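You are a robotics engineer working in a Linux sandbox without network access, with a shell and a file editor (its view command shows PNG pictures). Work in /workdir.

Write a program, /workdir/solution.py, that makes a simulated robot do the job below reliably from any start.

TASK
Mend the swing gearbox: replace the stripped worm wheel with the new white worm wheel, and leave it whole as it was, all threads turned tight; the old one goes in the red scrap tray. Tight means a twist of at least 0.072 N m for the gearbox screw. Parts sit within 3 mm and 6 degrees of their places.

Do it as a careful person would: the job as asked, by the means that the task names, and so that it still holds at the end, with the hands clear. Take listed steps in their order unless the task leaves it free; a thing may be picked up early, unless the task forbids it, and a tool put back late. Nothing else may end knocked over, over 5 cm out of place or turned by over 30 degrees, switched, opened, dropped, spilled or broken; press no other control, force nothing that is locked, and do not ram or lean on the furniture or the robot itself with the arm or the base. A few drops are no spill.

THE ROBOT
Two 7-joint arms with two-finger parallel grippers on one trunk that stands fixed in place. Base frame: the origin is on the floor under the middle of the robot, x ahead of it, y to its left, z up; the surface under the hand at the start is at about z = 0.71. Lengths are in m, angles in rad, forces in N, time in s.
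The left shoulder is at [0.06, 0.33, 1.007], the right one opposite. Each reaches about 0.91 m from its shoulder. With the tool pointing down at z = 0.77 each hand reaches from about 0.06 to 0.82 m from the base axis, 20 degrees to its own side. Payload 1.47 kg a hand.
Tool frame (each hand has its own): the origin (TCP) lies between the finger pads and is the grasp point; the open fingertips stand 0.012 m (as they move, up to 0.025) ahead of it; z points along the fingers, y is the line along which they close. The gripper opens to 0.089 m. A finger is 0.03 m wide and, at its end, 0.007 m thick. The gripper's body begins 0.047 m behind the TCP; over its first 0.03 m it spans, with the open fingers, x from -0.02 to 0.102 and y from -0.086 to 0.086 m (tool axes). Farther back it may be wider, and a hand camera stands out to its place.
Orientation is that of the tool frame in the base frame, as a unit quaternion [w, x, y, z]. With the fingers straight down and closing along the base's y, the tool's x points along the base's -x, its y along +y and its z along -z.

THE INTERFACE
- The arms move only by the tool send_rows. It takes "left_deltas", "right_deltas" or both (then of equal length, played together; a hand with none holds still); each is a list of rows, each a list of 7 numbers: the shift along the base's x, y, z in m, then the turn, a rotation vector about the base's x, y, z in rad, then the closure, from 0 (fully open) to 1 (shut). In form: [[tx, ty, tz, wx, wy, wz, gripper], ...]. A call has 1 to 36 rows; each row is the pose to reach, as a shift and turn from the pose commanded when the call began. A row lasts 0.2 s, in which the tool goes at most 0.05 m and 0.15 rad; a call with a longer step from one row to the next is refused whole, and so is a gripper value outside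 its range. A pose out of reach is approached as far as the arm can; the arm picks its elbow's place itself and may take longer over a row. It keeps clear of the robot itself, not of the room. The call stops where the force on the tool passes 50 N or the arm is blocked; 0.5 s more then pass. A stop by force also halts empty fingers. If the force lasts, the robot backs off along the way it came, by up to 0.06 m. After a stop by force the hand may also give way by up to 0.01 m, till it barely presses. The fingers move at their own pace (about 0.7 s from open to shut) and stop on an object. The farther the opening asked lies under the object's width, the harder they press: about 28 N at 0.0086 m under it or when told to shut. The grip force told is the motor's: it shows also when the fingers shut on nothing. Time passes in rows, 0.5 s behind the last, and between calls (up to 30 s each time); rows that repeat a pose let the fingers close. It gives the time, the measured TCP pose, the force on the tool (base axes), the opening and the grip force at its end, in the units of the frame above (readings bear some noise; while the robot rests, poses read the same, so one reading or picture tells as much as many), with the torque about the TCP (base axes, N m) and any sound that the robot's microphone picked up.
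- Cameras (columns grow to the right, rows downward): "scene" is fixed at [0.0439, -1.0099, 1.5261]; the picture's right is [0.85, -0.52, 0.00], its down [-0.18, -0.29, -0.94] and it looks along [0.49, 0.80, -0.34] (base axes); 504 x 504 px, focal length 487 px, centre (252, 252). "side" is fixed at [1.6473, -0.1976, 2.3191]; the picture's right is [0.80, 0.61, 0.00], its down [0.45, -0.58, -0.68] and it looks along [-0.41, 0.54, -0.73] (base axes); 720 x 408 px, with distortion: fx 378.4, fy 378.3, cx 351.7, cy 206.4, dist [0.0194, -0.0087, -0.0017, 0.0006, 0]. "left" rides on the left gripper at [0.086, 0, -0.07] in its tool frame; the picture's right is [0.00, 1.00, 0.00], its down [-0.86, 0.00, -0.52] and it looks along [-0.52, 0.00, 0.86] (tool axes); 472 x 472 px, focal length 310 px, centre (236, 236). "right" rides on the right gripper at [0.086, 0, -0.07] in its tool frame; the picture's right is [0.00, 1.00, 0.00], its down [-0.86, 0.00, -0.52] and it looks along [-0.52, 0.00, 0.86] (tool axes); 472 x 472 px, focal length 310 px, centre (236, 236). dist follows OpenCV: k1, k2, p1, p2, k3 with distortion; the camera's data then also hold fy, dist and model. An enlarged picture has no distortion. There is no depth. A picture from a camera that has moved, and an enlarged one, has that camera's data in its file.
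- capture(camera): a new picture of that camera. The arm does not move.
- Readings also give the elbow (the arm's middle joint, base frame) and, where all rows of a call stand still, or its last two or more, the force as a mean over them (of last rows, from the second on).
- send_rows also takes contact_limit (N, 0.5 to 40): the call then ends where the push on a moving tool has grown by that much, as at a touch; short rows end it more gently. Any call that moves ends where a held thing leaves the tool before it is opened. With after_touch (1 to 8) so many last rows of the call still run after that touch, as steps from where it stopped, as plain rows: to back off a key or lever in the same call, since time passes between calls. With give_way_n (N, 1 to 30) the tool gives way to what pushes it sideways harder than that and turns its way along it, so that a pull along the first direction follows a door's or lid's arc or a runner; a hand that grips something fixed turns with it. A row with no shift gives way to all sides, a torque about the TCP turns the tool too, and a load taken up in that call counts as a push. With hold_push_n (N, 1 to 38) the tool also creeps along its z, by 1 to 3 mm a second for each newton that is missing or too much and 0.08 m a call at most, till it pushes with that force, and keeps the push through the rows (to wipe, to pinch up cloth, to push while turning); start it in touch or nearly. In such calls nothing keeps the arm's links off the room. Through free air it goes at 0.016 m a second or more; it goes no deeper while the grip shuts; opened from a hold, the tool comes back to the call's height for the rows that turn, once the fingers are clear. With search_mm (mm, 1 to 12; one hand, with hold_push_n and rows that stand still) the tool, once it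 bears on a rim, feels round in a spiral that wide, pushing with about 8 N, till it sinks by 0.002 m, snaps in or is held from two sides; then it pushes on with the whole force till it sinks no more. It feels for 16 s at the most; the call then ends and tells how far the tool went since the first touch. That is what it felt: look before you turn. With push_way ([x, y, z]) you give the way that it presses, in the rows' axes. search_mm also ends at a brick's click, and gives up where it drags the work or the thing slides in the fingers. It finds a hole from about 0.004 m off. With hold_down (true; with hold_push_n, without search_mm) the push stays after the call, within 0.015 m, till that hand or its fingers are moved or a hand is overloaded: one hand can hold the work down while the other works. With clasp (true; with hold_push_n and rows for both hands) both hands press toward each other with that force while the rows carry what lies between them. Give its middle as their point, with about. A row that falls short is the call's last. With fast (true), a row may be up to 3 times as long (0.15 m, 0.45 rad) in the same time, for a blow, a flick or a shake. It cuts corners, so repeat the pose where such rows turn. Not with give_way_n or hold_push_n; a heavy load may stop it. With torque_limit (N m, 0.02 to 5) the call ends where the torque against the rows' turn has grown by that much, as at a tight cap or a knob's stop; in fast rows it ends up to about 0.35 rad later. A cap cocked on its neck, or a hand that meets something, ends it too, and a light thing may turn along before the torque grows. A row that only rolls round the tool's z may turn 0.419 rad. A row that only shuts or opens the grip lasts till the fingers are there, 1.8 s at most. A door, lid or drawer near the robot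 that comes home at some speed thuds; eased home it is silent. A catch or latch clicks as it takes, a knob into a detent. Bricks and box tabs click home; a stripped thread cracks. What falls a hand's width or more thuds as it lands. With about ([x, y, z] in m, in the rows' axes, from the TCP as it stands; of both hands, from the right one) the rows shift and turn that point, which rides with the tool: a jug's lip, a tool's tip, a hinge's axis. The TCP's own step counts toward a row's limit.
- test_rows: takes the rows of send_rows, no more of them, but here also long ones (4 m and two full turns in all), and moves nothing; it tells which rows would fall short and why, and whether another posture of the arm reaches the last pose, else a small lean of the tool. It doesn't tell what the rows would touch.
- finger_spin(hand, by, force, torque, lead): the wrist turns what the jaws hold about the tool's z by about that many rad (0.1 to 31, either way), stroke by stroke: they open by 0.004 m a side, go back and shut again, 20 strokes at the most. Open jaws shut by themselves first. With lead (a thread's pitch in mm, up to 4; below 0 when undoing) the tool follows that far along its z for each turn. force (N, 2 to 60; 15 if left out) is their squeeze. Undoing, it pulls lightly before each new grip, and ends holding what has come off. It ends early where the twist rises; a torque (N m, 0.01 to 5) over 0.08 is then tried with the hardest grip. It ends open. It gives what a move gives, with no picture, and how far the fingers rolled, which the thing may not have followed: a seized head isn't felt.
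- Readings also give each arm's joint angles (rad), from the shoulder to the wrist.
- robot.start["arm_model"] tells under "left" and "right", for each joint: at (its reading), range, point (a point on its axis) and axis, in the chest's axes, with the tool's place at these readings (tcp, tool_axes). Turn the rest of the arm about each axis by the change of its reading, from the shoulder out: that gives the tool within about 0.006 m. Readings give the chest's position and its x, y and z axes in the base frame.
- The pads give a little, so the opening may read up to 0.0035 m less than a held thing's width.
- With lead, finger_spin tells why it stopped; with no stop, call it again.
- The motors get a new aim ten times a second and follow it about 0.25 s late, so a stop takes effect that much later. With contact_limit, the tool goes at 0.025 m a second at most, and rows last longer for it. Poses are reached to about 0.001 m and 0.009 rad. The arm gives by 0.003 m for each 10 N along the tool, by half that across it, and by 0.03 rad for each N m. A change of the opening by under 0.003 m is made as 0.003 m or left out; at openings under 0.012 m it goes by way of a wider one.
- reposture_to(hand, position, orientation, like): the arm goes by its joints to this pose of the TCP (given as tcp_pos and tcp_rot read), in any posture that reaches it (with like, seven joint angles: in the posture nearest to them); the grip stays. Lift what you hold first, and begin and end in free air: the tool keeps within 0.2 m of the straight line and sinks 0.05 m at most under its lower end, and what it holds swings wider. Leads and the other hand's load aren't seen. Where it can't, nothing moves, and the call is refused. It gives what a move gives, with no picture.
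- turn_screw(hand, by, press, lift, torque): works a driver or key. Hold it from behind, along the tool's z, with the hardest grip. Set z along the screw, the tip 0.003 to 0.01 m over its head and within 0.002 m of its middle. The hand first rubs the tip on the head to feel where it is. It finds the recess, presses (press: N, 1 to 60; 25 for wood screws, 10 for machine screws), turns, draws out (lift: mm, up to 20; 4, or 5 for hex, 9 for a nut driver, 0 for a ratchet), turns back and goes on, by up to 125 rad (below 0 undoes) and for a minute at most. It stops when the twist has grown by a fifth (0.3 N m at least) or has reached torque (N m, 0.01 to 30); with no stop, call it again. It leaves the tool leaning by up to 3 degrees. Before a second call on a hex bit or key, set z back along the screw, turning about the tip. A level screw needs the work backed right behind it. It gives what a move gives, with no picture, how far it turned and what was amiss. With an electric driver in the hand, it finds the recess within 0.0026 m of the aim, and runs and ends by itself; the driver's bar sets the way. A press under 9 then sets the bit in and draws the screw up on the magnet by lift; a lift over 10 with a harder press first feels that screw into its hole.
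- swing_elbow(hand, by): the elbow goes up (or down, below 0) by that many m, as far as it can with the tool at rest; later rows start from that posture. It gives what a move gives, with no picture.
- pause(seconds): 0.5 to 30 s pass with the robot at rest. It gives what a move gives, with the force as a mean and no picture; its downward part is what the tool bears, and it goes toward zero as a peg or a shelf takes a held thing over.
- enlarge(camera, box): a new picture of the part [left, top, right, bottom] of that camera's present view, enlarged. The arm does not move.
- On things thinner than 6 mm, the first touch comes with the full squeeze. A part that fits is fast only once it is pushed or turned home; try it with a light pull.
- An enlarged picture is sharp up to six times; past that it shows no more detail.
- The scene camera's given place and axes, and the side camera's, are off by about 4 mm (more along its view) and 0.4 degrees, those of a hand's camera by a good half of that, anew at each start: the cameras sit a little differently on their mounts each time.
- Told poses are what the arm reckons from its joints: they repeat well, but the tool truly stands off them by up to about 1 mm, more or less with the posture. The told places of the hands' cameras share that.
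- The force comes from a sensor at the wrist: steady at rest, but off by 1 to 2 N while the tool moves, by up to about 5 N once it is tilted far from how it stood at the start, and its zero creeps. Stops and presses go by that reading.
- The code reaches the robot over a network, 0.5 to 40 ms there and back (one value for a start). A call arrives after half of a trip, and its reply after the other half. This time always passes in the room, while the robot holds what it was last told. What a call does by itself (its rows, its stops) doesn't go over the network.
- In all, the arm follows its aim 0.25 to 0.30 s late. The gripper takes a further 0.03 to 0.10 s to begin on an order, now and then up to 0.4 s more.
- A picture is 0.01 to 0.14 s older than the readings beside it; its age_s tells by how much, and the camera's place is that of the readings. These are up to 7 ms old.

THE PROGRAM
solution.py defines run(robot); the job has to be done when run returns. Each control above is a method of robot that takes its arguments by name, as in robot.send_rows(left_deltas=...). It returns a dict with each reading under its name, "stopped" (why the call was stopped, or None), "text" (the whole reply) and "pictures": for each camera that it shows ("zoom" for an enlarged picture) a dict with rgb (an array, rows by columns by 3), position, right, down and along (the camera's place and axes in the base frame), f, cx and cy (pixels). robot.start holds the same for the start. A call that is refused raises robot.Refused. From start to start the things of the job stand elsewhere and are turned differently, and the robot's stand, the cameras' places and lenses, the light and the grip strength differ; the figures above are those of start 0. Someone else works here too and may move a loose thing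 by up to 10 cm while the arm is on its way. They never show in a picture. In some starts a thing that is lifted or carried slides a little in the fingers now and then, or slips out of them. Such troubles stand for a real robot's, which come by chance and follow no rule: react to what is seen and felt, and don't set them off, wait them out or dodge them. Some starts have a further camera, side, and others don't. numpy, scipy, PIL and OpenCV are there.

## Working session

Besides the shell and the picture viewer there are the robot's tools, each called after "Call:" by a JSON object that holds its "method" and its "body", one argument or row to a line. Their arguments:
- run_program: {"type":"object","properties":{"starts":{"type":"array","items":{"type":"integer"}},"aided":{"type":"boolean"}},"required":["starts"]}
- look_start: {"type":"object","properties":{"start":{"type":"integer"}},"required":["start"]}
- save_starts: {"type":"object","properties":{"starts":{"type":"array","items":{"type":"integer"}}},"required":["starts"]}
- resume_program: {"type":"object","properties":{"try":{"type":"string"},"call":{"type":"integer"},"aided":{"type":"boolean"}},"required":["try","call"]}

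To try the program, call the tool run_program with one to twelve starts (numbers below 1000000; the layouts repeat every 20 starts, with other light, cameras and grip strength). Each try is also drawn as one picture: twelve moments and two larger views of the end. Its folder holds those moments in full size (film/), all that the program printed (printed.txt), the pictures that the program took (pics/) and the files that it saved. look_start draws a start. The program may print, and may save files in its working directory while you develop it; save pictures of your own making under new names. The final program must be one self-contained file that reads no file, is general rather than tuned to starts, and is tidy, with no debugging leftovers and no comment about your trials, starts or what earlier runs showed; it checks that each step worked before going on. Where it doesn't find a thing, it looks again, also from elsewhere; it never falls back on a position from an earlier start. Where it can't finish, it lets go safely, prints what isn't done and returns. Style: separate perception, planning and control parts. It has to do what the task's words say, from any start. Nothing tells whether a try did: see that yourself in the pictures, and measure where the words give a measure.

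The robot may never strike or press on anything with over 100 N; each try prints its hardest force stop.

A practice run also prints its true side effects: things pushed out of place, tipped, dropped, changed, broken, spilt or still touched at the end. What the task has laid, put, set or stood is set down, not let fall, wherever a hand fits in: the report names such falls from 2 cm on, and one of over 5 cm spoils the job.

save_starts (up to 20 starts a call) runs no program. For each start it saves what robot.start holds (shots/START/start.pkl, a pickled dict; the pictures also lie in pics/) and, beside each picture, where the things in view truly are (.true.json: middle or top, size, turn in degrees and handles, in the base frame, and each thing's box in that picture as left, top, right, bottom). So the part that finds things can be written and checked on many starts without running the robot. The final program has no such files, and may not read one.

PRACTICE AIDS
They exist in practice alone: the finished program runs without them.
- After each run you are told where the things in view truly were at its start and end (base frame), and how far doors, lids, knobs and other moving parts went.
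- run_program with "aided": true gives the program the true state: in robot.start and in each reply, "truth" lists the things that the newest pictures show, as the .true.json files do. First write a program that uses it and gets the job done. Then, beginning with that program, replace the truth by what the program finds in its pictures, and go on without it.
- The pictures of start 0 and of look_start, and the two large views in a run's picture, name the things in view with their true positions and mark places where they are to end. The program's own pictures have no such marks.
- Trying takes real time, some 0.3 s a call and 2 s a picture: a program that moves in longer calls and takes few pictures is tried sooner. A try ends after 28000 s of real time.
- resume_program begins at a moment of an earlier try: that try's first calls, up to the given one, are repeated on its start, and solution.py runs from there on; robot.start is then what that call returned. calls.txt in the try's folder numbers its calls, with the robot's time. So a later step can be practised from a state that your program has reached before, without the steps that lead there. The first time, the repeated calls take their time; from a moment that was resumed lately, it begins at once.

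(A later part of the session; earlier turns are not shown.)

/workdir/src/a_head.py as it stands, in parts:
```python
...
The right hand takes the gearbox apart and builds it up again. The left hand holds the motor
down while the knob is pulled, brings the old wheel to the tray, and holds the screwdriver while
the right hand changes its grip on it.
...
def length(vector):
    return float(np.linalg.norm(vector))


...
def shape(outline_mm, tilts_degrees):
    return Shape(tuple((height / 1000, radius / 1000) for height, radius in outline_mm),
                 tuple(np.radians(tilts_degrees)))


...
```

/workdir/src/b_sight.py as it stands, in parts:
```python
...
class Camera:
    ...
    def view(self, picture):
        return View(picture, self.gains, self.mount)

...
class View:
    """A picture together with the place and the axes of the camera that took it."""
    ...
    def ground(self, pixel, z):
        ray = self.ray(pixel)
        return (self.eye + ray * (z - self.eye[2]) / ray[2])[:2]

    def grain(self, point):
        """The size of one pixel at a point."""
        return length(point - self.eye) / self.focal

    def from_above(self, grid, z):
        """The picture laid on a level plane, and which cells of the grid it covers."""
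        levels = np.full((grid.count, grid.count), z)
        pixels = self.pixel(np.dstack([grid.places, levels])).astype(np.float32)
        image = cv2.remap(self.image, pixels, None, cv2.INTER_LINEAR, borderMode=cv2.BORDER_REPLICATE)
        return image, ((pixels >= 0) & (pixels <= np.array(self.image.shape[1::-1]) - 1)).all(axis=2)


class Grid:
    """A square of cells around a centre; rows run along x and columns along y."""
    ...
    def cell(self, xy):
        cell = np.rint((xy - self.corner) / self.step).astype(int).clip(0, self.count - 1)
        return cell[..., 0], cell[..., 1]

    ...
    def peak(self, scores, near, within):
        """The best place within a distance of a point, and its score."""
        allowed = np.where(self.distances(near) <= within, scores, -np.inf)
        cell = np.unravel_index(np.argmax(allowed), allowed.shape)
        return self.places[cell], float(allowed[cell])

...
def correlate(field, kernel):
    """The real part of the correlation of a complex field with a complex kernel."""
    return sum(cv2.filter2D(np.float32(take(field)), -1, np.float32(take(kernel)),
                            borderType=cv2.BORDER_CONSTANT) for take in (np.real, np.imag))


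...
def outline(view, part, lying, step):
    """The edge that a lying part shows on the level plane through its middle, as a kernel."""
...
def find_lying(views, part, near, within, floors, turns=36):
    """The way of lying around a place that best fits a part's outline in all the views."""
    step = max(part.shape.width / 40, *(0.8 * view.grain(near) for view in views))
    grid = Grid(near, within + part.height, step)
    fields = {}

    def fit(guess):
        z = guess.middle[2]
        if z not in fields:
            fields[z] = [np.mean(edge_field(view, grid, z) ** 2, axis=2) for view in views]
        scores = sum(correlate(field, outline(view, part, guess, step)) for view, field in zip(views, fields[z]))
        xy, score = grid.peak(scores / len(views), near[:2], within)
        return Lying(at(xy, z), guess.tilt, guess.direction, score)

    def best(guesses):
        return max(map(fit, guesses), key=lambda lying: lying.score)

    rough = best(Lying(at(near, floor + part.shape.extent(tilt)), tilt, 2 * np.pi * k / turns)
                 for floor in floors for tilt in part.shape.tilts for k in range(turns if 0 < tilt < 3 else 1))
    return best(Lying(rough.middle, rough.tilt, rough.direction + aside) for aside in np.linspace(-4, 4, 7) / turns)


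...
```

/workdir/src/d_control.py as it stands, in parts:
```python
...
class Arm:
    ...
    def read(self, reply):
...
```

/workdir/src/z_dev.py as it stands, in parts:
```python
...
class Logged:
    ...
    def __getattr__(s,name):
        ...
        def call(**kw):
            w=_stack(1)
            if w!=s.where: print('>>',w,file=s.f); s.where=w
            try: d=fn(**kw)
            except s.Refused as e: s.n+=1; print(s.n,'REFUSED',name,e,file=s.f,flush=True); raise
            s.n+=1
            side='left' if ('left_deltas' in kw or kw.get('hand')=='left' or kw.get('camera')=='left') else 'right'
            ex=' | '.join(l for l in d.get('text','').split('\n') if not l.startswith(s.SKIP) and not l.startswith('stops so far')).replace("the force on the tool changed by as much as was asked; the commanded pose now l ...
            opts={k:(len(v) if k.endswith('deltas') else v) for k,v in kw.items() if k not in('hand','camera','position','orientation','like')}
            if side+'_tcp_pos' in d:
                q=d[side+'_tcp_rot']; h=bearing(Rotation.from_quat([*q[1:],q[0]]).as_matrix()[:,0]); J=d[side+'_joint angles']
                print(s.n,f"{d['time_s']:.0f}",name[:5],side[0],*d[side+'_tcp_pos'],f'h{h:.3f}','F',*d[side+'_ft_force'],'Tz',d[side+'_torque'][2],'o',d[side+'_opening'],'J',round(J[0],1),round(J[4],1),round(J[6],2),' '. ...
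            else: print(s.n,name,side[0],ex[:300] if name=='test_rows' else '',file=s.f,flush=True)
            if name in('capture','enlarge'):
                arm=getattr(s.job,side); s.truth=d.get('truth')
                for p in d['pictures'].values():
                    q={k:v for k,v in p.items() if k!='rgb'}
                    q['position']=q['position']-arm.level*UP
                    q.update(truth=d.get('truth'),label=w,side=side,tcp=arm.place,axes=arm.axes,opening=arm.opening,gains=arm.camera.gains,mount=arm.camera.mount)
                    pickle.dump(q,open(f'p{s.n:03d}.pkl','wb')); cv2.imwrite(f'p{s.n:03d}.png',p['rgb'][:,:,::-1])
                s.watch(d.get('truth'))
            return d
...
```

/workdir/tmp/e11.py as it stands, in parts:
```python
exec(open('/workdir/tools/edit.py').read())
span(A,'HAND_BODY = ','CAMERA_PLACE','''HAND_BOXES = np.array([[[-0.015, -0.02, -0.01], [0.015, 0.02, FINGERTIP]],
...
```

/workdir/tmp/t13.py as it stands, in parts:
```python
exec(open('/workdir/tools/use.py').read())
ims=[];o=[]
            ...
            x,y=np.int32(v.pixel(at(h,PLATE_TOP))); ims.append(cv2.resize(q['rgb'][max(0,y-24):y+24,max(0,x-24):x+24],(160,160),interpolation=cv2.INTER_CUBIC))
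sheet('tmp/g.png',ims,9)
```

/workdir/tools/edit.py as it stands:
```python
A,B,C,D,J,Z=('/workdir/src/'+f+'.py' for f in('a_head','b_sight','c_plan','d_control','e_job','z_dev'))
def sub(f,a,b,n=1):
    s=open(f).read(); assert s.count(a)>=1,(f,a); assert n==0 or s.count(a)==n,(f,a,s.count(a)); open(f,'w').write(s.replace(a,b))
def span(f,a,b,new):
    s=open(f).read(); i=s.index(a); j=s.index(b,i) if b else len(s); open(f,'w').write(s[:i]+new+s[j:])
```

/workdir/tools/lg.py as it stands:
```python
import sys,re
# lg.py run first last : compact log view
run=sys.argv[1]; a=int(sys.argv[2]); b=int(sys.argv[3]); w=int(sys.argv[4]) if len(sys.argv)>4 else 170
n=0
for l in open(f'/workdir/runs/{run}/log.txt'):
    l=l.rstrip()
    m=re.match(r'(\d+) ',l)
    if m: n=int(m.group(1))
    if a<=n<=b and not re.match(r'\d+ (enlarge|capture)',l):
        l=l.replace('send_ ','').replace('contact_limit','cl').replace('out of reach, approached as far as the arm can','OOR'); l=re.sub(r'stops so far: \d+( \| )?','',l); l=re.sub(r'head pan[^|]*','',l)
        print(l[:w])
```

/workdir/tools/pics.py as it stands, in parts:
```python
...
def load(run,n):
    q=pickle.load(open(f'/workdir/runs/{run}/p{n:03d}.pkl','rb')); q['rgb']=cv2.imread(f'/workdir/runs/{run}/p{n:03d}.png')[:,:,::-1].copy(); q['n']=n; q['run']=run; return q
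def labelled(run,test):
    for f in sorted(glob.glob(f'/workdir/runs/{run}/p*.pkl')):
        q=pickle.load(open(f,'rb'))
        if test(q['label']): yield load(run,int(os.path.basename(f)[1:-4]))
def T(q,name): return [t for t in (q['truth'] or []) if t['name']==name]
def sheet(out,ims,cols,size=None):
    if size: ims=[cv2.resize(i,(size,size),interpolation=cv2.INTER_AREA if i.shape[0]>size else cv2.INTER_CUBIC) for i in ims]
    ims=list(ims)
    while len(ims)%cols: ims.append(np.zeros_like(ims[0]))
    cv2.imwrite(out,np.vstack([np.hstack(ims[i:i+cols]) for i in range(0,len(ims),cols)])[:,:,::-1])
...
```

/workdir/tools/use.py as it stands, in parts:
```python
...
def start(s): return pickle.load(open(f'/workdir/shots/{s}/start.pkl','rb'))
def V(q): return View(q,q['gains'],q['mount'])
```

```bash
cd /workdir && python tools/lg.py 037_start178 298 320 330 | grep -v " l 0" | cut -c1-330; echo ==========; python tools/lg.py 037_start171 244 332 260 | grep -v " l 0" | grep -v "^##" | tail -75
```

```text
298 638 r 0.4952 -0.085 0.7832 h2.593 F 0.4 0.7 0.8 Tz 0.0 o 0.031 J 0.6 0.0 -2.1 n=2
>> experiment>tip_over>fetch>pick_up>grasp>touch[white wheel]
299 641 r 0.4948 -0.0855 0.7556 h2.593 F 0.5 0.4 0.7 Tz 0.0 o 0.031 J 0.6 0.0 -2.1 n=8 cl=4
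>> experiment>tip_over>fetch>pick_up>grasp>grip>stay[white wheel]
300 642 r 0.4948 -0.0856 0.7556 h2.593 F 0.4 0.3 0.7 Tz 0.0 o 0.0148 J 0.6 0.0 -2.1 n=3
>> experiment>tip_over>fetch>pick_up>rise[white wheel]
301 643 r 0.4949 -0.0854 0.7799 h2.593 F 0.2 0.2 0.6 Tz -0.01 o 0.0148 J 0.6 0.0 -2.1 n=3
>> experiment>tip_over>lean_way>can_follow[white wheel]
302 test_rows r right hand would fall short: row 3, 4 (row 3: joint 6 at its end (1 is at the shoulder); short by 0.007 m and 0.192 rad; no clear posture reaches the last pose from here; it does with the tool turned by [0.035, 0.07, 0.244] rad about the base axes)
303 test_rows r right hand would fall short: row 4 (row 4: the arm would meet the robot's body; short by 0.047 m and 0.0 rad; no clear posture reaches the last pose from here; it does with the tool turned by [-0.297, 0.436, 0.0] rad about the base axes)
304 test_rows r right hand would fall short: row 4 (row 4: the arm would meet the robot's body; short by 0.047 m and 0.0 rad; no clear posture reaches the last pose from here; it does with the tool turned by [-0.052, 0.524, 0.0] rad about the base axes)
305 test_rows r every row is in reach
>> experiment>tip_over>lay>lean_over>travel[white wheel]
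306 650 r 0.409 0.2272 0.8067 h0.014 F 0.4 0.1 0.7 Tz 0.0 o 0.0148 J 1.1 0.2 0.9 n=31
>> experiment>tip_over>lay>lean_over[white wheel]
307 654 r 0.3736 0.2267 0.7796 h0.001 F 0.1 0.5 1.0 Tz -0.08 o 0.0148 J 1.1 -1.8 2.5 n=10
308 655 r 0.3735 0.2257 0.7587 h0.018 F 0.0 0.4 1.5 Tz -0.07 o 0.0148 J 1.1 -1.8 2.53 n=3
>> experiment>tip_over>lay>touch[white wheel]
309 658 r 0.3739 0.2257 0.7414 h0.018 F 0.5 -0.2 2.6 Tz -0.01 o 0.0148 J 1.1 -1.8 2.54 n=29 cl=2 stopped in row 15 (right hand): touch
>> experiment>tip_over>lay>withdraw>grip>stay[white wheel]
310 660 r 0.3738 0.2258 0.7413 h0.013 F 0.5 0.6 1.4 Tz -0.1 o 0.0241 J 1.1 -1.8 2.54 n=3
>> experiment>tip_over>lay>withdraw[white wheel]
311 661 r 0.3404 0.2249 0.7512 h0.018 F 0.8 0.7 1.3 Tz -0.11 o 0.0241 J 1.1 -1.9 2.54 n=4
>> experiment>tip_over>lay>withdraw>rise[white wheel]
312 664 r 0.3397 0.2255 0.8504 h0.021 F 0.3 0.6 1.3 Tz -0.1 o 0.0241 J 0.5 -2.9 1.87 n=4 right hand OOR: row 3 (row 3: the arm would meet the other arm; short by 0.02 m and 0.0 rad)
## TROUBLE the right arm does not reach [0.34  0.226 0.91 ]
>> experiment[white wheel]
## truth white worm wheel [0.389, 0.224, 0.722] 70.0 107
>> experiment>let_go>stay[white wheel]
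316 666 r 0.3398 0.2255 0.85 h0.021 F 0.5 0.6 1.3 Tz -0.1 o 0.0241 J 0.5 -2.9 1.87 n=3
>> experiment>let_go>rest>rise[white wheel]
>> experiment>let_go>rest[white wheel]
>> experiment>let_go>rest>rise[white wheel]
320 669 r 0.3398 0.2255 0.85 h0.021 F 0.5 0.7 1.4 Tz -0.1 o 0.0241 J 0.5 -2.9 1.87 n=2 right hand OOR: row 1 (row 1: the arm would meet the other arm; short by 0.03 m and 0.0 rad)
## TROUBLE the right arm does not reach [0.34  0.226 0.91 ]
>> experiment>let_go[white wheel]
==========
281 test_rows r every row is in reach
>> experiment>tip_over>lay>lean_over>travel[knob]
282 628 r 0.2714 -0.0665 0.782 h1.389 F -0.2 0.1 0.2 Tz 0.03 o 0.0216 J -0.8 -1.2 0.33 n=29
>> experiment>tip_over>lay>lean_over[knob]
283 631 r 0.2688 -0.0794 0.7728 h1.381 F 0.3 -0.2 0.4 Tz 0.03 o 0.0212 J -1.4 -2.7 0.22 n=10
284 632 r 0.2689 -0.0786 0.7643 h1.417 F 0.2 -0.3 0.7 Tz 0.03 o 0.0212 J -1.4 -2.7 0.2 n=3 the right wrist leant on something, up to 43 N | hardest press of base, trunk or arm so far: 42 N | stopped in row 3 (right hand): the arm was blocked (hand on something
>> experiment[knob]
>> experiment>let_go>stay[knob]
288 634 r 0.269 -0.0787 0.7643 h1.419 F 0.3 -0.2 0.6 Tz 0.04 o 0.0212 J -1.4 -2.7 0.2 n=3 hardest press of base, trunk or arm so far: 42 N
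>> experiment>let_go>park>lay>lean_over>travel[knob]
289 641 r 0.395 0.0624 0.7821 h0.760 F -0.1 0.0 0.2 Tz 0.02 o 0.0216 J -1.9 -2.3 2.75 n=27 hardest press of base, trunk or arm so far: 42 N
>> experiment>let_go>park>lay>lean_over[knob]
290 642 r 0.3945 0.0623 0.7819 h0.760 F -0.1 -0.1 0.1 Tz 0.02 o 0.0216 J -1.9 -2.3 2.74 n=1 hardest press of base, trunk or arm so far: 42 N
291 643 r 0.3944 0.0627 0.7627 h0.760 F 0.0 0.0 0.1 Tz 0.02 o 0.0216 J -1.9 -2.3 2.72 n=3 hardest press of base, trunk or arm so far: 42 N
>> experiment>let_go>park>lay>touch[knob]
292 646 r 0.3937 0.0628 0.7465 h0.760 F -0.2 -0.1 0.5 Tz 0.02 o 0.0216 J -1.9 -2.3 2.71 n=29 cl=2 hardest press of base, trunk or arm so far: 42 N | stopped in row 14 (right hand): touch
>> experiment>let_go>park>lay>withdraw>grip>stay[knob]
293 648 r 0.3941 0.0622 0.7461 h0.760 F -0.3 -0.2 0.2 Tz 0.02 o 0.0304 J -1.9 -2.3 2.71 n=3 hardest press of base, trunk or arm so far: 42 N
>> experiment>let_go>park>lay>withdraw[knob]
294 649 r 0.3938 0.0622 0.7816 h0.760 F -0.2 -0.1 0.1 Tz 0.01 o 0.0304 J -1.8 -2.3 2.71 n=4 hardest press of base, trunk or arm so far: 42 N
>> experiment>let_go>park>lay>withdraw>rise[knob]
295 650 r 0.3944 0.0616 0.9096 h0.760 F -0.1 -0.1 -0.1 Tz 0.02 o 0.0304 J -1.8 -2.4 2.81 n=4 hardest press of base, trunk or arm so far: 42 N
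>> experiment>let_go>rest>rise[knob]
>> experiment>let_go>rest[knob]
>> experiment>let_go>rest>rise[knob]
299 653 r 0.3944 0.0617 0.9092 h0.760 F -0.1 -0.1 0.0 Tz 0.02 o 0.0304 J -1.8 -2.4 2.81 n=1 hardest press of base, trunk or arm so far: 42 N
>> experiment>let_go>rest[knob]
300 657 r 0.3295 -0.42 0.999 h0.758 F 0.1 0.2 0.0 Tz 0.02 o 0.0304 J -1.4 -3.0 1.83 n=13 hardest press of base, trunk or arm so far: 42 N
301 661 repos r 0.3295 -0.4201 1.0001 h-0.319 F 0.0 -0.2 0.0 Tz 0.02 o 0.0304 J -0.3 -0.0 0.01  hardest press of base, trunk or arm so far: 42 N
>> experiment>tip_over>fetch>pick_up>locate>hover>travel[collar]
302 665 r 0.3479 0.0018 0.7992 h0.760 F -0.1 -0.2 0.1 Tz 0.02 o 0.0344 J 0.3 -0.2 0.25 n=15 hardest press of base, trunk or arm so far: 42 N
>> experiment>tip_over>fetch>pick_up>locate>hover[collar]
>> experiment>tip_over>fetch>pick_up>locate>search_part>search>travel[collar]
304 669 r 0.3069 0.003 1.0296 h3.142 F -0.1 -0.1 0.2 Tz 0.02 o 0.0344 J 0.3 0.1 -2.34 n=13 hardest press of base, trunk or arm so far: 42 N
>> experiment>tip_over>fetch>pick_up>locate>search_part>search[collar]
>> experiment>tip_over>fetch>pick_up>locate>search_part>search>recognise[collar]
>> experiment>tip_over>fetch>pick_up>locate>hover>travel[collar]
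308 673 r 0.3473 0.0028 0.7988 h0.758 F -0.1 -0.3 0.2 Tz 0.02 o 0.0344 J 0.1 -0.3 0.34 n=12 hardest press of base, trunk or arm so far: 42 N
>> experiment>tip_over>fetch>pick_up>locate>hover[collar]
>> experiment>tip_over>fetch>pick_up>locate>hover>travel[collar]
310 674 r 0.3889 -0.0407 0.7993 h0.760 F -0.2 -0.1 0.1 Tz 0.02 o 0.0344 J -0.1 -0.3 0.18 n=4 hardest press of base, trunk or arm so far: 42 N
>> experiment>tip_over>fetch>pick_up>locate>hover[collar]
>> experiment>tip_over>fetch>pick_up>locate>hover>travel[collar]
312 676 r 0.3468 0.0029 0.7994 h0.760 F 0.0 -0.1 0.3 Tz 0.02 o 0.0344 J 0.1 -0.3 0.33 n=4 hardest press of base, trunk or arm so far: 42 N
>> experiment>tip_over>fetch>pick_up>locate>hover[collar]
>> experiment>tip_over>fetch>pick_up>grasp[collar]
314 677 r 0.3468 0.0034 0.7562 h0.760 F -0.1 -0.2 0.2 Tz 0.02 o 0.0344 J 0.2 -0.5 0.44 n=2 hardest press of base, trunk or arm so far: 42 N
>> experiment>tip_over>fetch>pick_up>grasp>touch[collar]
315 679 r 0.3473 0.0027 0.7363 h0.760 F -0.1 -0.1 0.2 Tz 0.02 o 0.0344 J 0.2 -0.5 0.49 n=8 cl=4 hardest press of base, trunk or arm so far: 42 N
>> experiment>tip_over>fetch>pick_up>grasp>grip>stay[collar]
316 681 r 0.3473 0.0028 0.7364 h0.760 F -0.3 0.0 0.4 Tz 0.02 o 0.0188 J 0.2 -0.5 0.49 n=3 hardest press of base, trunk or arm so far: 42 N
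>> experiment>tip_over>fetch>pick_up>rise[collar]
317 682 r 0.3468 0.0029 0.7604 h0.760 F 0.0 -0.1 -0.1 Tz 0.01 o 0.0188 J 0.1 -0.5 0.43 n=3 hardest press of base, trunk or arm so far: 42 N
>> experiment>tip_over>lean_way>can_follow[collar]
318 test_rows r right hand would fall short: row 3, 4 (row 3: joint 7 at its end (1 is at the shoulder); short by 0.005 m and 0.262 rad; another posture of the arm reaches the last pose)
319 test_rows r right hand would fall short: row 2, 3, 4 (row 2: joint 4 at its end (1 is at the shoulder); short by 0.015 m and 0.175 rad; no clear posture reaches the last pose from here; it does with the tool turned by [0.087, 0.105, 0.506] rad about the ba
320 test_rows r right hand would fall short: row 4 (row 4: the arm would meet the robot's body; short by 0.05 m and 0.017 rad; no clear posture reaches the last pose from here)
321 test_rows r right hand would fall short: row 3, 4 (row 3: joint 7 at its end (1 is at the shoulder); short by 0.005 m and 0.244 rad; another posture of the arm reaches the last pose)
322 test_rows r right hand would fall short: row 2, 3, 4 (row 2: joint 4 at its end (1 is at the shoulder); short by 0.015 m and 0.175 rad; no clear posture reaches the last pose from here; it does with the tool turned by [0.087, 0.105, 0.506] rad about the ba
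323 test_rows r right hand would fall short: row 4 (row 4: the arm would meet the robot's body; short by 0.05 m and 0.017 rad; no clear posture reaches the last pose from here)
324 test_rows r every row is in reach
>> experiment>tip_over>lay>lean_over>travel[collar]
325 686 r 0.2718 -0.0665 0.7912 h1.402 F -0.1 -0.1 -0.2 Tz 0.03 o 0.0188 J 0.1 0.2 -0.62 n=20 hardest press of base, trunk or arm so far: 42 N
>> experiment>tip_over>lay>lean_over[collar]
326 690 r 0.268 -0.0867 0.7752 h1.404 F 0.3 0.0 0.1 Tz 0.03 o 0.0188 J 1.3 2.2 -3.06 n=10 hardest press of base, trunk or arm so far: 42 N
327 691 r 0.2675 -0.0875 0.7545 h1.388 F 0.2 -0.1 0.2 Tz 0.03 o 0.0188 J 1.3 2.3 -3.06 n=3 hardest press of base, trunk or arm so far: 42 N
>> experiment>tip_over>lay>touch[collar]
328 694 r 0.2679 -0.0876 0.7423 h1.389 F 0.1 0.5 0.9 Tz 0.0 o 0.0188 J 1.3 2.3 -3.06 n=29 cl=2 hardest press of base, trunk or arm so far: 42 N | stopped in row 12 (right hand): touch
>> experiment>tip_over>lay>withdraw>grip>stay[collar]
329 695 r 0.2674 -0.0872 0.7419 h1.398 F 0.4 -0.3 0.2 Tz 0.05 o 0.0272 J 1.3 2.3 -3.06 n=3 hardest press of base, trunk or arm so far: 42 N
>> experiment>tip_over>lay>withdraw[collar]
330 697 r 0.2621 -0.1204 0.7518 h1.394 F 0.2 -0.1 0.1 Tz 0.02 o 0.0272 J 1.3 2.2 -3.06 n=4 hardest press of base, trunk or arm so far: 42 N
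>> experiment>tip_over>lay>withdraw>rise[collar]
331 698 r 0.262 -0.121 0.7984 h1.394 F 0.3 -0.4 0.3 Tz 0.03 o 0.0272 J 1.5 2.1 -2.94 n=4 right hand OOR: row 2 (row 2: the arm would meet the robot's body; short by 0.032 m and 0.0 rad) | hardest press of base, trunk or arm so far: 42 N
>> experiment[collar]
```

```bash
cd /workdir && cat tools/use.py; cat tools/pics.py | head -40; for r in 181 183 172; do echo == $r; awk '/^>>/{w=$2} /^[0-9]+ /{ if (w ~ /lay>touch/) print }' runs/037_start$r/log.txt | cut -c1-110 | sed 's/send_ r //' | head -12; done
```

```text
import sys; sys.path.insert(0,'/workdir/tools')
from pics import *
for f in ('a_head','b_sight','c_plan'): exec(open(f'/workdir/src/{f}.py').read())
np.set_printoptions(precision=2,suppress=True,linewidth=170)
NAMES={'knob':'cream pull knob','cover':'black gearbox cover','collar':'brass clutch collar','stripped wheel':'stripped worm wheel','white wheel':'white worm wheel'}
PARTS={p.name:p for p in (KNOB,COVER,COLLAR,OLD_WHEEL,NEW_WHEEL)}
def start(s): return pickle.load(open(f'/workdir/shots/{s}/start.pkl','rb'))
def V(q): return View(q,q['gains'],q['mount'])
import pickle,glob,cv2,numpy as np,os
def load(run,n):
    q=pickle.load(open(f'/workdir/runs/{run}/p{n:03d}.pkl','rb')); q['rgb']=cv2.imread(f'/workdir/runs/{run}/p{n:03d}.png')[:,:,::-1].copy(); q['n']=n; q['run']=run; return q
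def labelled(run,test):
    for f in sorted(glob.glob(f'/workdir/runs/{run}/p*.pkl')):
        q=pickle.load(open(f,'rb'))
        if test(q['label']): yield load(run,int(os.path.basename(f)[1:-4]))
def T(q,name): return [t for t in (q['truth'] or []) if t['name']==name]
def sheet(out,ims,cols,size=None):
    if size: ims=[cv2.resize(i,(size,size),interpolation=cv2.INTER_AREA if i.shape[0]>size else cv2.INTER_CUBIC) for i in ims]
    ims=list(ims)
    while len(ims)%cols: ims.append(np.zeros_like(ims[0]))
    cv2.imwrite(out,np.vstack([np.hstack(ims[i:i+cols]) for i in range(0,len(ims),cols)])[:,:,::-1])
def tool(q):
    r,d,a=(np.array(q[k]) for k in('right','down','along'))
    x=-0.8563*d-0.5166*a; z=-0.5166*d+0.8563*a
    return np.array(q['position'])-0.086*x+0.07*z,np.stack([x,r,z],1)
== 181
277 630 0.5268 -0.1998 0.742 h1.625 F 0.5 0.5 2.0 Tz 0.08 o 0.0149 J -0.2 1.2 -2.75 n=29 contact_limit
308 684 0.5255 -0.1797 0.7359 h1.643 F 0.3 -0.3 2.0 Tz 0.03 o 0.0284 J -1.2 -0.2 -1.82 n=29 contact_li
324 718 0.5252 -0.1682 0.7396 h1.645 F 0.3 -0.7 0.7 Tz 0.02 o 0.0289 J -0.9 -0.6 -1.23 n=29 contact_li
357 775 0.4975 -0.0216 0.7562 h0.630 F -1.7 0.3 3.2 Tz -0.17 o 0.0213 J 1.1 0.2 0.51 n=29 contact_limi
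388 828 0.5035 -0.0229 0.7438 h0.613 F -1.8 0.0 3.8 Tz -0.13 o 0.0216 J 1.3 0.1 0.79 n=29 contact_limi
422 883 0.4031 0.0302 0.731 h0.293 F -1.8 0.5 4.1 Tz -0.11 o 0.0189 J 3.1 -2.9 2.37 n=29 contact_limit
453 936 0.4121 0.0259 0.7339 h0.792 F -1.1 -0.4 3.2 Tz -0.08 o 0.0189 J 1.2 0.1 0.43 n=29 contact_limi
812 1748 0.6101 -0.1039 0.7458 h-1.550 F 0.8 -0.3 0.2 Tz 0.0 o 0.0332 J 0.6 0.3 1.77 n=14 contact_limi
== 183
263 611 0.3221 -0.2021 0.7348 h-0.662 F 0.2 -0.1 0.2 Tz 0.0 o 0.0144 J -0.9 -0.7 2.77 n=29 contact_lim
297 665 0.3505 -0.396 0.7345 h1.120 F -0.2 -0.2 0.5 Tz -0.05 o 0.0283 J -0.8 1.1 -3.06 n=29 contact_li
313 700 0.351 -0.2273 0.7391 h1.650 F -0.7 -0.5 0.7 Tz -0.07 o 0.0288 J -0.5 1.1 -2.61 n=29 contact_li
348 760 0.3411 -0.2162 0.7309 h-0.651 F -0.1 0.1 -0.3 Tz -0.01 o 0.0216 J -0.9 -0.6 2.74 n=29 contact_
382 812 0.455 -0.4233 0.7432 h1.091 F -0.5 -0.7 0.6 Tz -0.06 o 0.0216 J -0.8 1.2 -2.86 n=29 contact_li
418 867 0.3567 -0.4075 0.742 h1.106 F -0.6 -0.4 1.1 Tz -0.07 o 0.0187 J -0.9 1.1 -3.06 n=29 contact_li
790 1642 0.5645 -0.258 0.745 h-1.579 F -0.7 -0.6 0.2 Tz 0.03 o 0.0331 J -0.1 -0.2 1.87 n=14 contact_li
== 172
373 577 0.462 -0.1861 0.7422 h0.884 F 0.2 -0.8 0.4 Tz 0.1 o 0.0147 J 0.3 2.3 -3.05 n=29 contact_limit=
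404 629 0.4878 -0.1519 0.7448 h-2.067 F 0.5 -0.5 0.1 Tz 0.01 o 0.0285 J -0.3 -0.6 2.88 n=29 contact_li
420 660 0.4888 -0.1524 0.7454 h-2.068 F 0.3 -0.6 0.4 Tz 0.01 o 0.0288 J -0.3 -0.6 2.89 n=29 contact_li
436 692 0.4888 -0.1521 0.7449 h-2.067 F 0.2 -0.2 0.4 Tz 0.02 o 0.0288 J -0.3 -0.6 2.9 n=29 contact_lim
452 724 0.4883 -0.1515 0.7457 h-2.071 F 0.1 -0.3 0.2 Tz 0.0 o 0.0288 J -0.3 -0.6 2.9 n=29 contact_limi
468 755 0.4883 -0.1516 0.7447 h-2.065 F 0.1 -0.2 0.4 Tz 0.0 o 0.0285 J -0.3 -0.6 2.9 n=29 contact_limi
484 787 0.4887 -0.152 0.745 h-2.062 F 0.3 -0.3 0.5 Tz 0.01 o 0.0288 J -0.3 -0.6 2.88 n=29 contact_limi
501 819 0.4887 -0.1521 0.7442 h-2.065 F 0.2 -0.3 0.7 Tz 0.01 o 0.0285 J -0.3 -0.6 2.89 n=29 contact_li
527 862 0.4885 -0.1518 0.7452 h-2.067 F 0.3 -0.3 0.2 Tz 0.03 o 0.0285 J -0.1 -0.4 2.72 n=29 contact_li
543 894 0.4889 -0.1526 0.7453 h-2.064 F 0.1 -0.3 0.7 Tz 0.01 o 0.0285 J -0.1 -0.4 2.72 n=29 contact_li
559 925 0.4881 -0.1523 0.7448 h-2.067 F 0.2 -0.4 0.7 Tz 0.01 o 0.0288 J -0.1 -0.4 2.73 n=29 contact_li
576 957 0.4886 -0.153 0.7449 h-2.067 F -0.1 -0.3 0.6 Tz 0.0 o 0.0285 J -0.1 -0.4 2.73 n=29 contact_lim
```

```bash
cd /workdir && cat > tmp/q2.py <<'E'
exec(open('/workdir/tools/use.py').read())
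import json,glob
ims=[]
for s in range(20):
    st=start(s); p=st['pictures']['scene']
    v=View(p,np.float32([1/255]*3),np.zeros(6))
    tr=json.load(open(glob.glob(f'/workdir/shots/{s}/**/*scene*.true.json',recursive=True)[0]))
    tr=tr if isinstance(tr,list) else tr.get('things',tr)
    d=[t for t in tr if 'screwdriver' in t['name']]
    g=Grid(np.array([0.5,-0.25]),0.4,0.0025)
    im,c=v.from_above(g,TABLE); im=np.uint8(np.clip(im*c[...,None]*255*1.3,0,255)).copy()
    if d:
        b=np.array(d[0]['centre'][:2])+[0,0.1]
        r,cc=g.cell(b+[-0.1,-0.14]); cv2.circle(im,(int(cc),int(r)),4,(255,0,0),1)
        print(s,b.round(3))
    im=im[::-1,::-1].copy(); cv2.putText(im,str(s),(5,15),0,0.5,(255,255,0)); ims.append(im)
sheet('tmp/g.png',ims,5)
E
python tmp/q2.py | tr '\n' ' '
```

```text
0 [ 0.47 -0.24] 1 [ 0.61 -0.09] 2 [ 0.57 -0.14] 3 [ 0.56 -0.24] 4 [ 0.47 -0.19] 5 [ 0.56 -0.1 ] 6 [ 0.47 -0.19] 7 [ 0.57 -0.14] 8 [ 0.46 -0.2 ] 9 [ 0.52 -0.19] 10 [ 0.47 -0.14] 11 [ 0.47 -0.24] 12 [ 0.56 -0.2 ] 13 [ 0.47 -0.09] 14 [ 0.47 -0.24] 15 [ 0.52 -0.14] 16 [ 0.57 -0.14] 17 [ 0.52 -0.19] 18 [ 0.46 -0.15] 19 [ 0.47 -0.14] 
```

View /workdir/tmp/g.png

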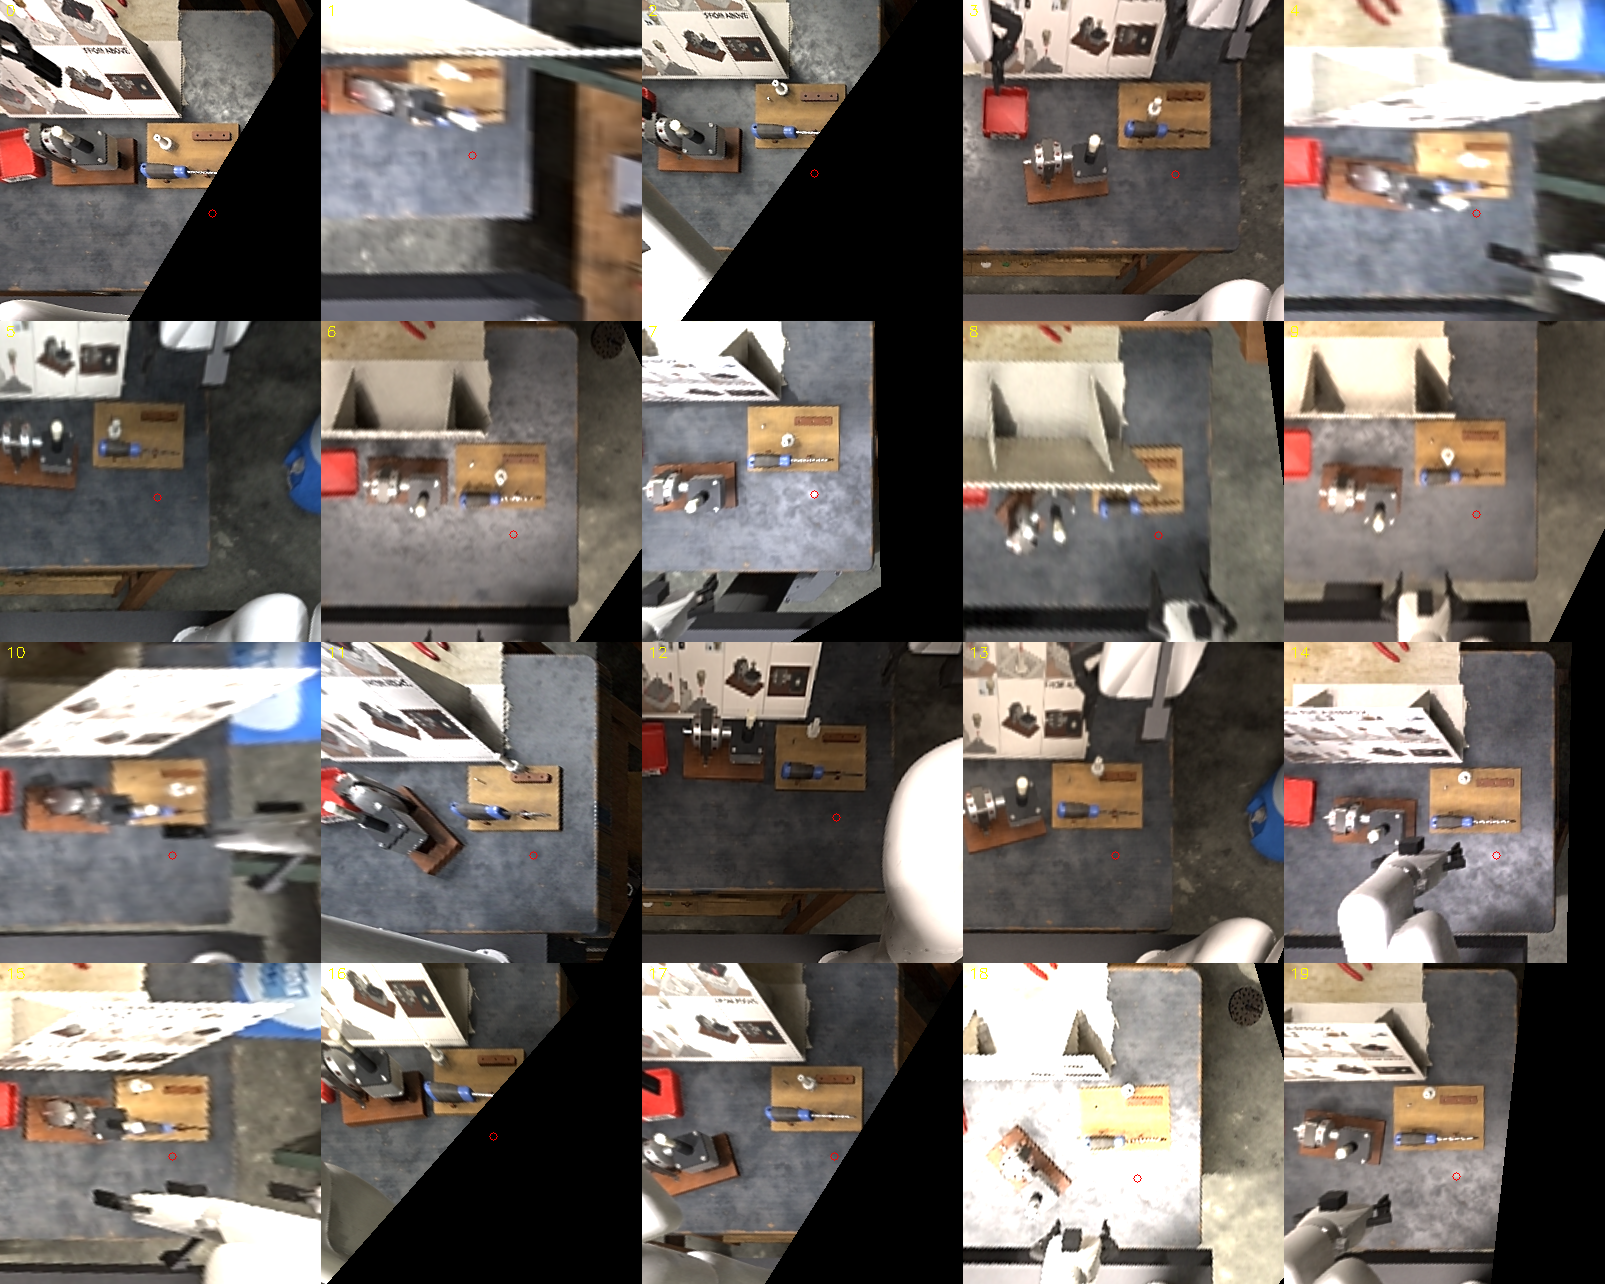

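```bash
cd /workdir && cat > tmp/q3.py <<'E'
exec(open('/workdir/tools/use.py').read())
import glob,re
ims=[]
for run in ('037_start172','037_start177','035_start132'):
    qs=list(labelled(run,lambda l: l.endswith('locate_fallen[screw]')))
    for a,b in zip(qs[::2],qs[1::2]):
        vs=[V(a),V(b)]
        near=at(vs[0].ground(np.array(a['rgb'].shape[:2])/2,TABLE+0.0045),TABLE+0.0045)
        tr=[t for q in (a,b) for t in T(q,'gearbox screw') if t['tilt']>20 and length(np.array(t['centre'][:2])-near[:2])<0.02]
        if not tr and a['n']>260: continue
        r=[find_lying(v,SCREW,near,0.016,(TABLE,)) for v in (vs,vs[:1],vs[1:])]
        print(run,a['n'],bool(tr),*[f"{x.score:.2f} {(1000*(x.middle-near))[:2].round(1)} {x.tilt:.1f} {x.direction:.2f} |" for x in r])
        if tr: ims+=[a['rgb'],b['rgb']]
sheet('tmp/g.png',ims[:12],6,260)
E
python tmp/q3.py
```

```text
037_start172 113 False 0.42 [-11.5   2.7] 3.1 -0.07 | 0.72 [-11.5   2.7] 3.1 -0.07 | 0.60 [  0.7 -13.5] 3.1 0.11 |
037_start172 125 False 0.38 [8.8 3.4] 1.3 4.81 | 0.58 [-0.9 13.1] 1.3 1.68 | 0.44 [ 0.7 12.8] 1.3 4.79 |
037_start172 137 True 0.78 [-0.5 -3.4] 1.3 5.52 | 0.99 [ 0.5 -3.8] 1.3 5.41 | 1.20 [-0.5 -3.4] 1.3 5.48 |
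037_start172 163 False 0.11 [-14.4   4.9] 1.3 4.68 | 0.22 [-14.4   4.9] 1.3 4.68 | 0.00 [-16.   -0.7] 1.3 -0.11 |
037_start172 175 False 0.52 [6.5 7.7] 1.3 1.43 | 0.73 [-1.8 -1.4] 1.3 1.64 | 0.65 [ 1.6 -7.2] 1.3 1.36 |
037_start172 186 False 0.36 [-9.7  4.3] 1.3 4.71 | 0.72 [-9.7  4.3] 1.3 4.71 | 0.00 [-16.   -0.7] 1.3 -0.11 |
037_start172 214 False 0.50 [  1.1 -11.5] 1.3 4.64 | 0.72 [-14.2   4.5] 1.3 4.71 | 0.83 [ 1.8 -2.5] 1.3 1.53 |
037_start172 226 False 0.51 [  1.3 -11.5] 1.3 4.64 | 0.70 [-13.7   3.4] 1.3 4.68 | 0.84 [ 1.8 -2.7] 1.3 1.53 |
037_start172 238 False 0.44 [ -6.5 -11.9] 1.3 4.64 | 0.70 [-13.5   4.3] 1.3 4.71 | 0.88 [  0.9 -10.3] 1.3 4.64 |
037_start177 151 False 0.43 [-13.7   4.3] 3.1 -0.07 | 0.79 [-13.7   4.3] 3.1 -0.07 | 0.70 [  4.  -12.6] 3.1 -0.04 |
037_start177 163 True 1.19 [-1.4  0.7] 1.3 1.15 | 1.33 [-1.6  0.5] 1.3 1.15 | 1.41 [-1.4  0.7] 1.3 1.15 |
035_start132 120 False 0.52 [12.1 -5.8] 1.3 1.57 | 0.69 [10.3 -7.2] 3.1 0.00 | 0.63 [-2. -4.] 3.1 -0.11 |
035_start132 133 True 1.07 [-0.2 -1.6] 3.1 0.07 | 1.89 [-0.2 -1.6] 3.1 0.07 | 1.71 [-0.9  0.7] 3.1 0.00 |
035_start132 160 True 0.58 [-4.  -3.6] 1.3 0.00 | 0.91 [-2.9 -5.4] 1.3 0.00 | 0.92 [-4.  -3.4] 1.3 0.00 |
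035_start132 236 True 0.99 [2.3 0.2] 1.3 1.50 | 1.39 [2.  0.5] 1.3 1.53 | 0.96 [2.5 0. ] 1.3 1.53 |
035_start132 311 True 1.12 [1.6 0.5] 1.3 1.53 | 1.33 [1.4 0.5] 1.3 1.53 | 0.91 [1.6 0.5] 1.3 1.53 |
035_start132 386 True 0.90 [2.7 1.6] 1.3 1.53 | 1.44 [2.7 1.6] 1.3 1.53 | 0.91 [3.1 1.1] 1.3 1.53 |
```

```bash
cd /workdir && cat > tmp/e12.py <<'E'
exec(open('/workdir/tools/edit.py').read())
sub(B,'''    """The way of lying around a place that best fits a part's outline in all the views."""
    step = max(part.shape.width / 40, *(0.8 * view.grain(near) for view in views))
    grid = Grid(near, within + part.height, step)
    fields = {}
''','''    """The way of lying around a place that best fits a part's outline in views that agree to a millimetre."""
    step = max(part.shape.width / 40, *(0.8 * view.grain(near) for view in views))
    grid = Grid(near, within + part.height, step)
    window = np.ones((2 * int(0.0008 / step) + 1,) * 2)
    fields = {}
''')
sub(B,'''        scores = sum(correlate(field, outline(view, part, guess, step)) for view, field in zip(views, fields[z]))
        xy, score = grid.peak(scores / len(views), near[:2], within)
''','''        fits = [correlate(field, outline(view, part, guess, step)) for view, field in zip(views, fields[z])]
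        scores = np.mean([0.8 * cv2.dilate(each, window) + 0.2 * each for each in fits], axis=0)
        xy, score = grid.peak(scores, near[:2], within)
''')
E
python tmp/e12.py && python tmp/q3.py
```

```text
037_start172 113 False 0.49 [-11.5   2.7] 3.1 -0.07 | 0.72 [-11.5   2.7] 3.1 -0.07 | 0.60 [  0.7 -13.5] 3.1 0.11 |
037_start172 125 False 0.45 [ 7.9 13.7] 1.3 4.81 | 0.58 [-0.9 13.1] 1.3 1.68 | 0.45 [ 0.5 16. ] 1.3 4.79 |
037_start172 137 True 1.02 [-0.2 -3.2] 1.3 5.41 | 0.99 [ 0.5 -3.8] 1.3 5.41 | 1.20 [-0.5 -3.4] 1.3 5.48 |
037_start172 163 False 0.11 [-14.4   4.9] 1.3 4.68 | 0.22 [-14.4   4.9] 1.3 4.68 | 0.00 [-16.   -0.7] 1.3 -0.11 |
037_start172 175 False 0.55 [6.5 7.7] 1.3 1.43 | 0.73 [-1.8 -1.4] 1.3 1.64 | 0.65 [ 1.6 -7.2] 1.3 1.36 |
037_start172 186 False 0.36 [-9.7  4.3] 1.3 4.71 | 0.72 [-9.7  4.3] 1.3 4.71 | 0.00 [-16.   -0.7] 1.3 -0.11 |
037_start172 214 False 0.51 [ -0.7 -13.5] 1.3 4.68 | 0.72 [-14.2   4.5] 1.3 4.71 | 0.83 [ 1.8 -2.5] 1.3 1.53 |
037_start172 226 False 0.51 [  1.3 -11.5] 1.3 4.64 | 0.70 [-13.7   3.4] 1.3 4.68 | 0.84 [ 1.8 -2.7] 1.3 1.53 |
037_start172 238 False 0.52 [-12.8   4.5] 1.3 4.71 | 0.70 [-13.5   4.3] 1.3 4.71 | 0.88 [  0.9 -10.3] 1.3 4.64 |
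037_start177 151 False 0.48 [-15.3   4.3] 3.1 -0.07 | 0.83 [-15.3   4.3] 3.1 -0.07 | 0.70 [  4.  -12.6] 3.1 -0.04 |
037_start177 163 True 1.34 [-1.4  0.7] 1.3 1.15 | 1.33 [-1.6  0.5] 1.3 1.15 | 1.41 [-1.4  0.7] 1.3 1.15 |
035_start132 120 False 0.54 [12.1 -5.8] 1.3 1.57 | 0.69 [10.3 -7.2] 3.1 0.00 | 0.63 [-2. -4.] 3.1 -0.11 |
035_start132 133 True 1.15 [-0.2 -0.9] 3.1 0.00 | 1.89 [-0.2 -1.6] 3.1 0.07 | 1.71 [-0.9  0.7] 3.1 0.00 |
035_start132 160 True 0.75 [-3.4 -4.5] 1.3 0.00 | 0.91 [-2.9 -5.4] 1.3 0.00 | 0.92 [-4.  -3.4] 1.3 0.00 |
035_start132 236 True 1.13 [2.3 0.2] 1.3 1.53 | 1.39 [2.  0.5] 1.3 1.53 | 0.96 [2.5 0. ] 1.3 1.53 |
035_start132 311 True 1.12 [1.6 0.5] 1.3 1.53 | 1.33 [1.4 0.5] 1.3 1.53 | 0.91 [1.6 0.5] 1.3 1.53 |
035_start132 386 True 1.12 [2.7 1.6] 1.3 1.53 | 1.44 [2.7 1.6] 1.3 1.53 | 0.91 [3.1 1.1] 1.3 1.53 |
```

```bash
cd /workdir && python tools/lg.py 037_start171 250 260 150 | grep -v ">>"; echo; python tools/lg.py 037_start178 238 262 150 | grep -v ">>" | grep -v " r 0"
```

```text
250 586 r 0.3301 -0.4198 1.0003 h-0.319 F -0.1 -0.1 0.0 Tz 0.03 o 0.0308 J -0.3 -0.0 0.0 n=1
251 587 r 0.3299 -0.4199 0.9993 h-0.319 F -0.1 0.0 0.0 Tz 0.03 o 0.0308 J -0.3 -0.0 0.0 n=1
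252 587 repos r 0.3298 -0.4199 1.0001 h-0.319 F -0.2 -0.1 0.1 Tz 0.02 o 0.0308 J -0.3 -0.0 0.0
253 592 r 0.2634 0.0181 0.8256 h-2.800 F -0.3 -0.2 0.3 Tz 0.02 o 0.0308 J 1.0 -0.0 -2.44 n=22
## find_part [(([0.2631, 0.018 , 0.746 ]), 1.675755500793457)]
255 594 r 0.2635 0.0182 0.7822 h-2.802 F -0.1 -0.3 0.2 Tz 0.03 o 0.0308 J 1.0 -0.0 -2.43 n=2
256 596 r 0.2634 0.0176 0.7551 h-2.802 F -0.1 -0.1 0.2 Tz 0.03 o 0.0308 J 1.0 0.0 -2.44 n=8 cl=4
257 598 r 0.2634 0.0176 0.7551 h-2.802 F -0.1 -0.2 0.3 Tz 0.02 o 0.0 J 1.0 0.0 -2.44 n=3
258 599 r 0.2634 0.0176 0.7551 h-2.802 F -0.1 -0.2 0.2 Tz 0.03 o 0.0308 J 1.0 0.0 -2.44 n=3
## TROUBLE the fingers did not find the white wheel
## truth white worm wheel [0.276, -0.052, 0.728] -122.0 0

240 555 l 0.5098 0.1498 1.0302 h-2.836 F -0.6 -0.1 0.2 Tz 0.0 o 0.0 J 0.6 0.0 -2.46 n=16
## find_tray [0.5157 0.2107]
242 558 l 0.2556 0.0583 0.8264 h-3.142 F -0.5 -0.2 0.4 Tz 0.01 o 0.031 J 0.8 0.0 -2.23 n=12
## find_part [(([0.2529, 0.0588, 0.746 ]), 1.8250669240951538)]
244 559 l 0.2525 0.0593 0.7829 h3.140 F -0.6 0.0 0.5 Tz 0.01 o 0.031 J 0.8 0.0 -2.21 n=2
245 562 l 0.2528 0.0583 0.7562 h3.142 F -0.5 0.0 0.5 Tz 0.0 o 0.031 J 0.8 -0.0 -2.18 n=8 cl=4
246 563 l 0.2528 0.0584 0.7562 h3.142 F -0.5 0.1 0.4 Tz 0.0 o 0.0 J 0.8 -0.0 -2.18 n=3
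247 565 l 0.2527 0.0584 0.7562 h3.142 F -0.5 0.0 0.4 Tz 0.0 o 0.031 J 0.8 -0.0 -2.18 n=3
## TROUBLE the fingers did not find the stripped wheel
## truth stripped worm wheel [0.221, 0.127, 0.728] -132.0 0
250 566 l 0.2528 0.0584 0.7562 h3.142 F -0.6 0.1 0.5 Tz 0.0 o 0.031 J 0.8 -0.0 -2.18 n=3
252 568 l 0.2529 0.0582 0.9108 h3.140 F -0.9 -0.3 0.7 Tz 0.0 o 0.031 J 0.8 0.1 -2.23 n=4
253 572 l 0.3303 0.4512 1.0 h-1.084 F -1.0 0.0 0.7 Tz 0.0 o 0.031 J -0.1 -0.2 -1.33 n=15
254 574 repos l 0.3297 0.4502 0.9996 h0.423 F -0.5 -0.3 0.2 Tz 0.0 o 0.031 J -0.4 0.0 0.0
261 582 l 0.5103 0.1495 1.03 h-2.836 F -0.4 0.0 0.1 Tz 0.0 o 0.031 J 0.6 0.0 -2.46 n=16
## find_tray [0.5158 0.2104]
```

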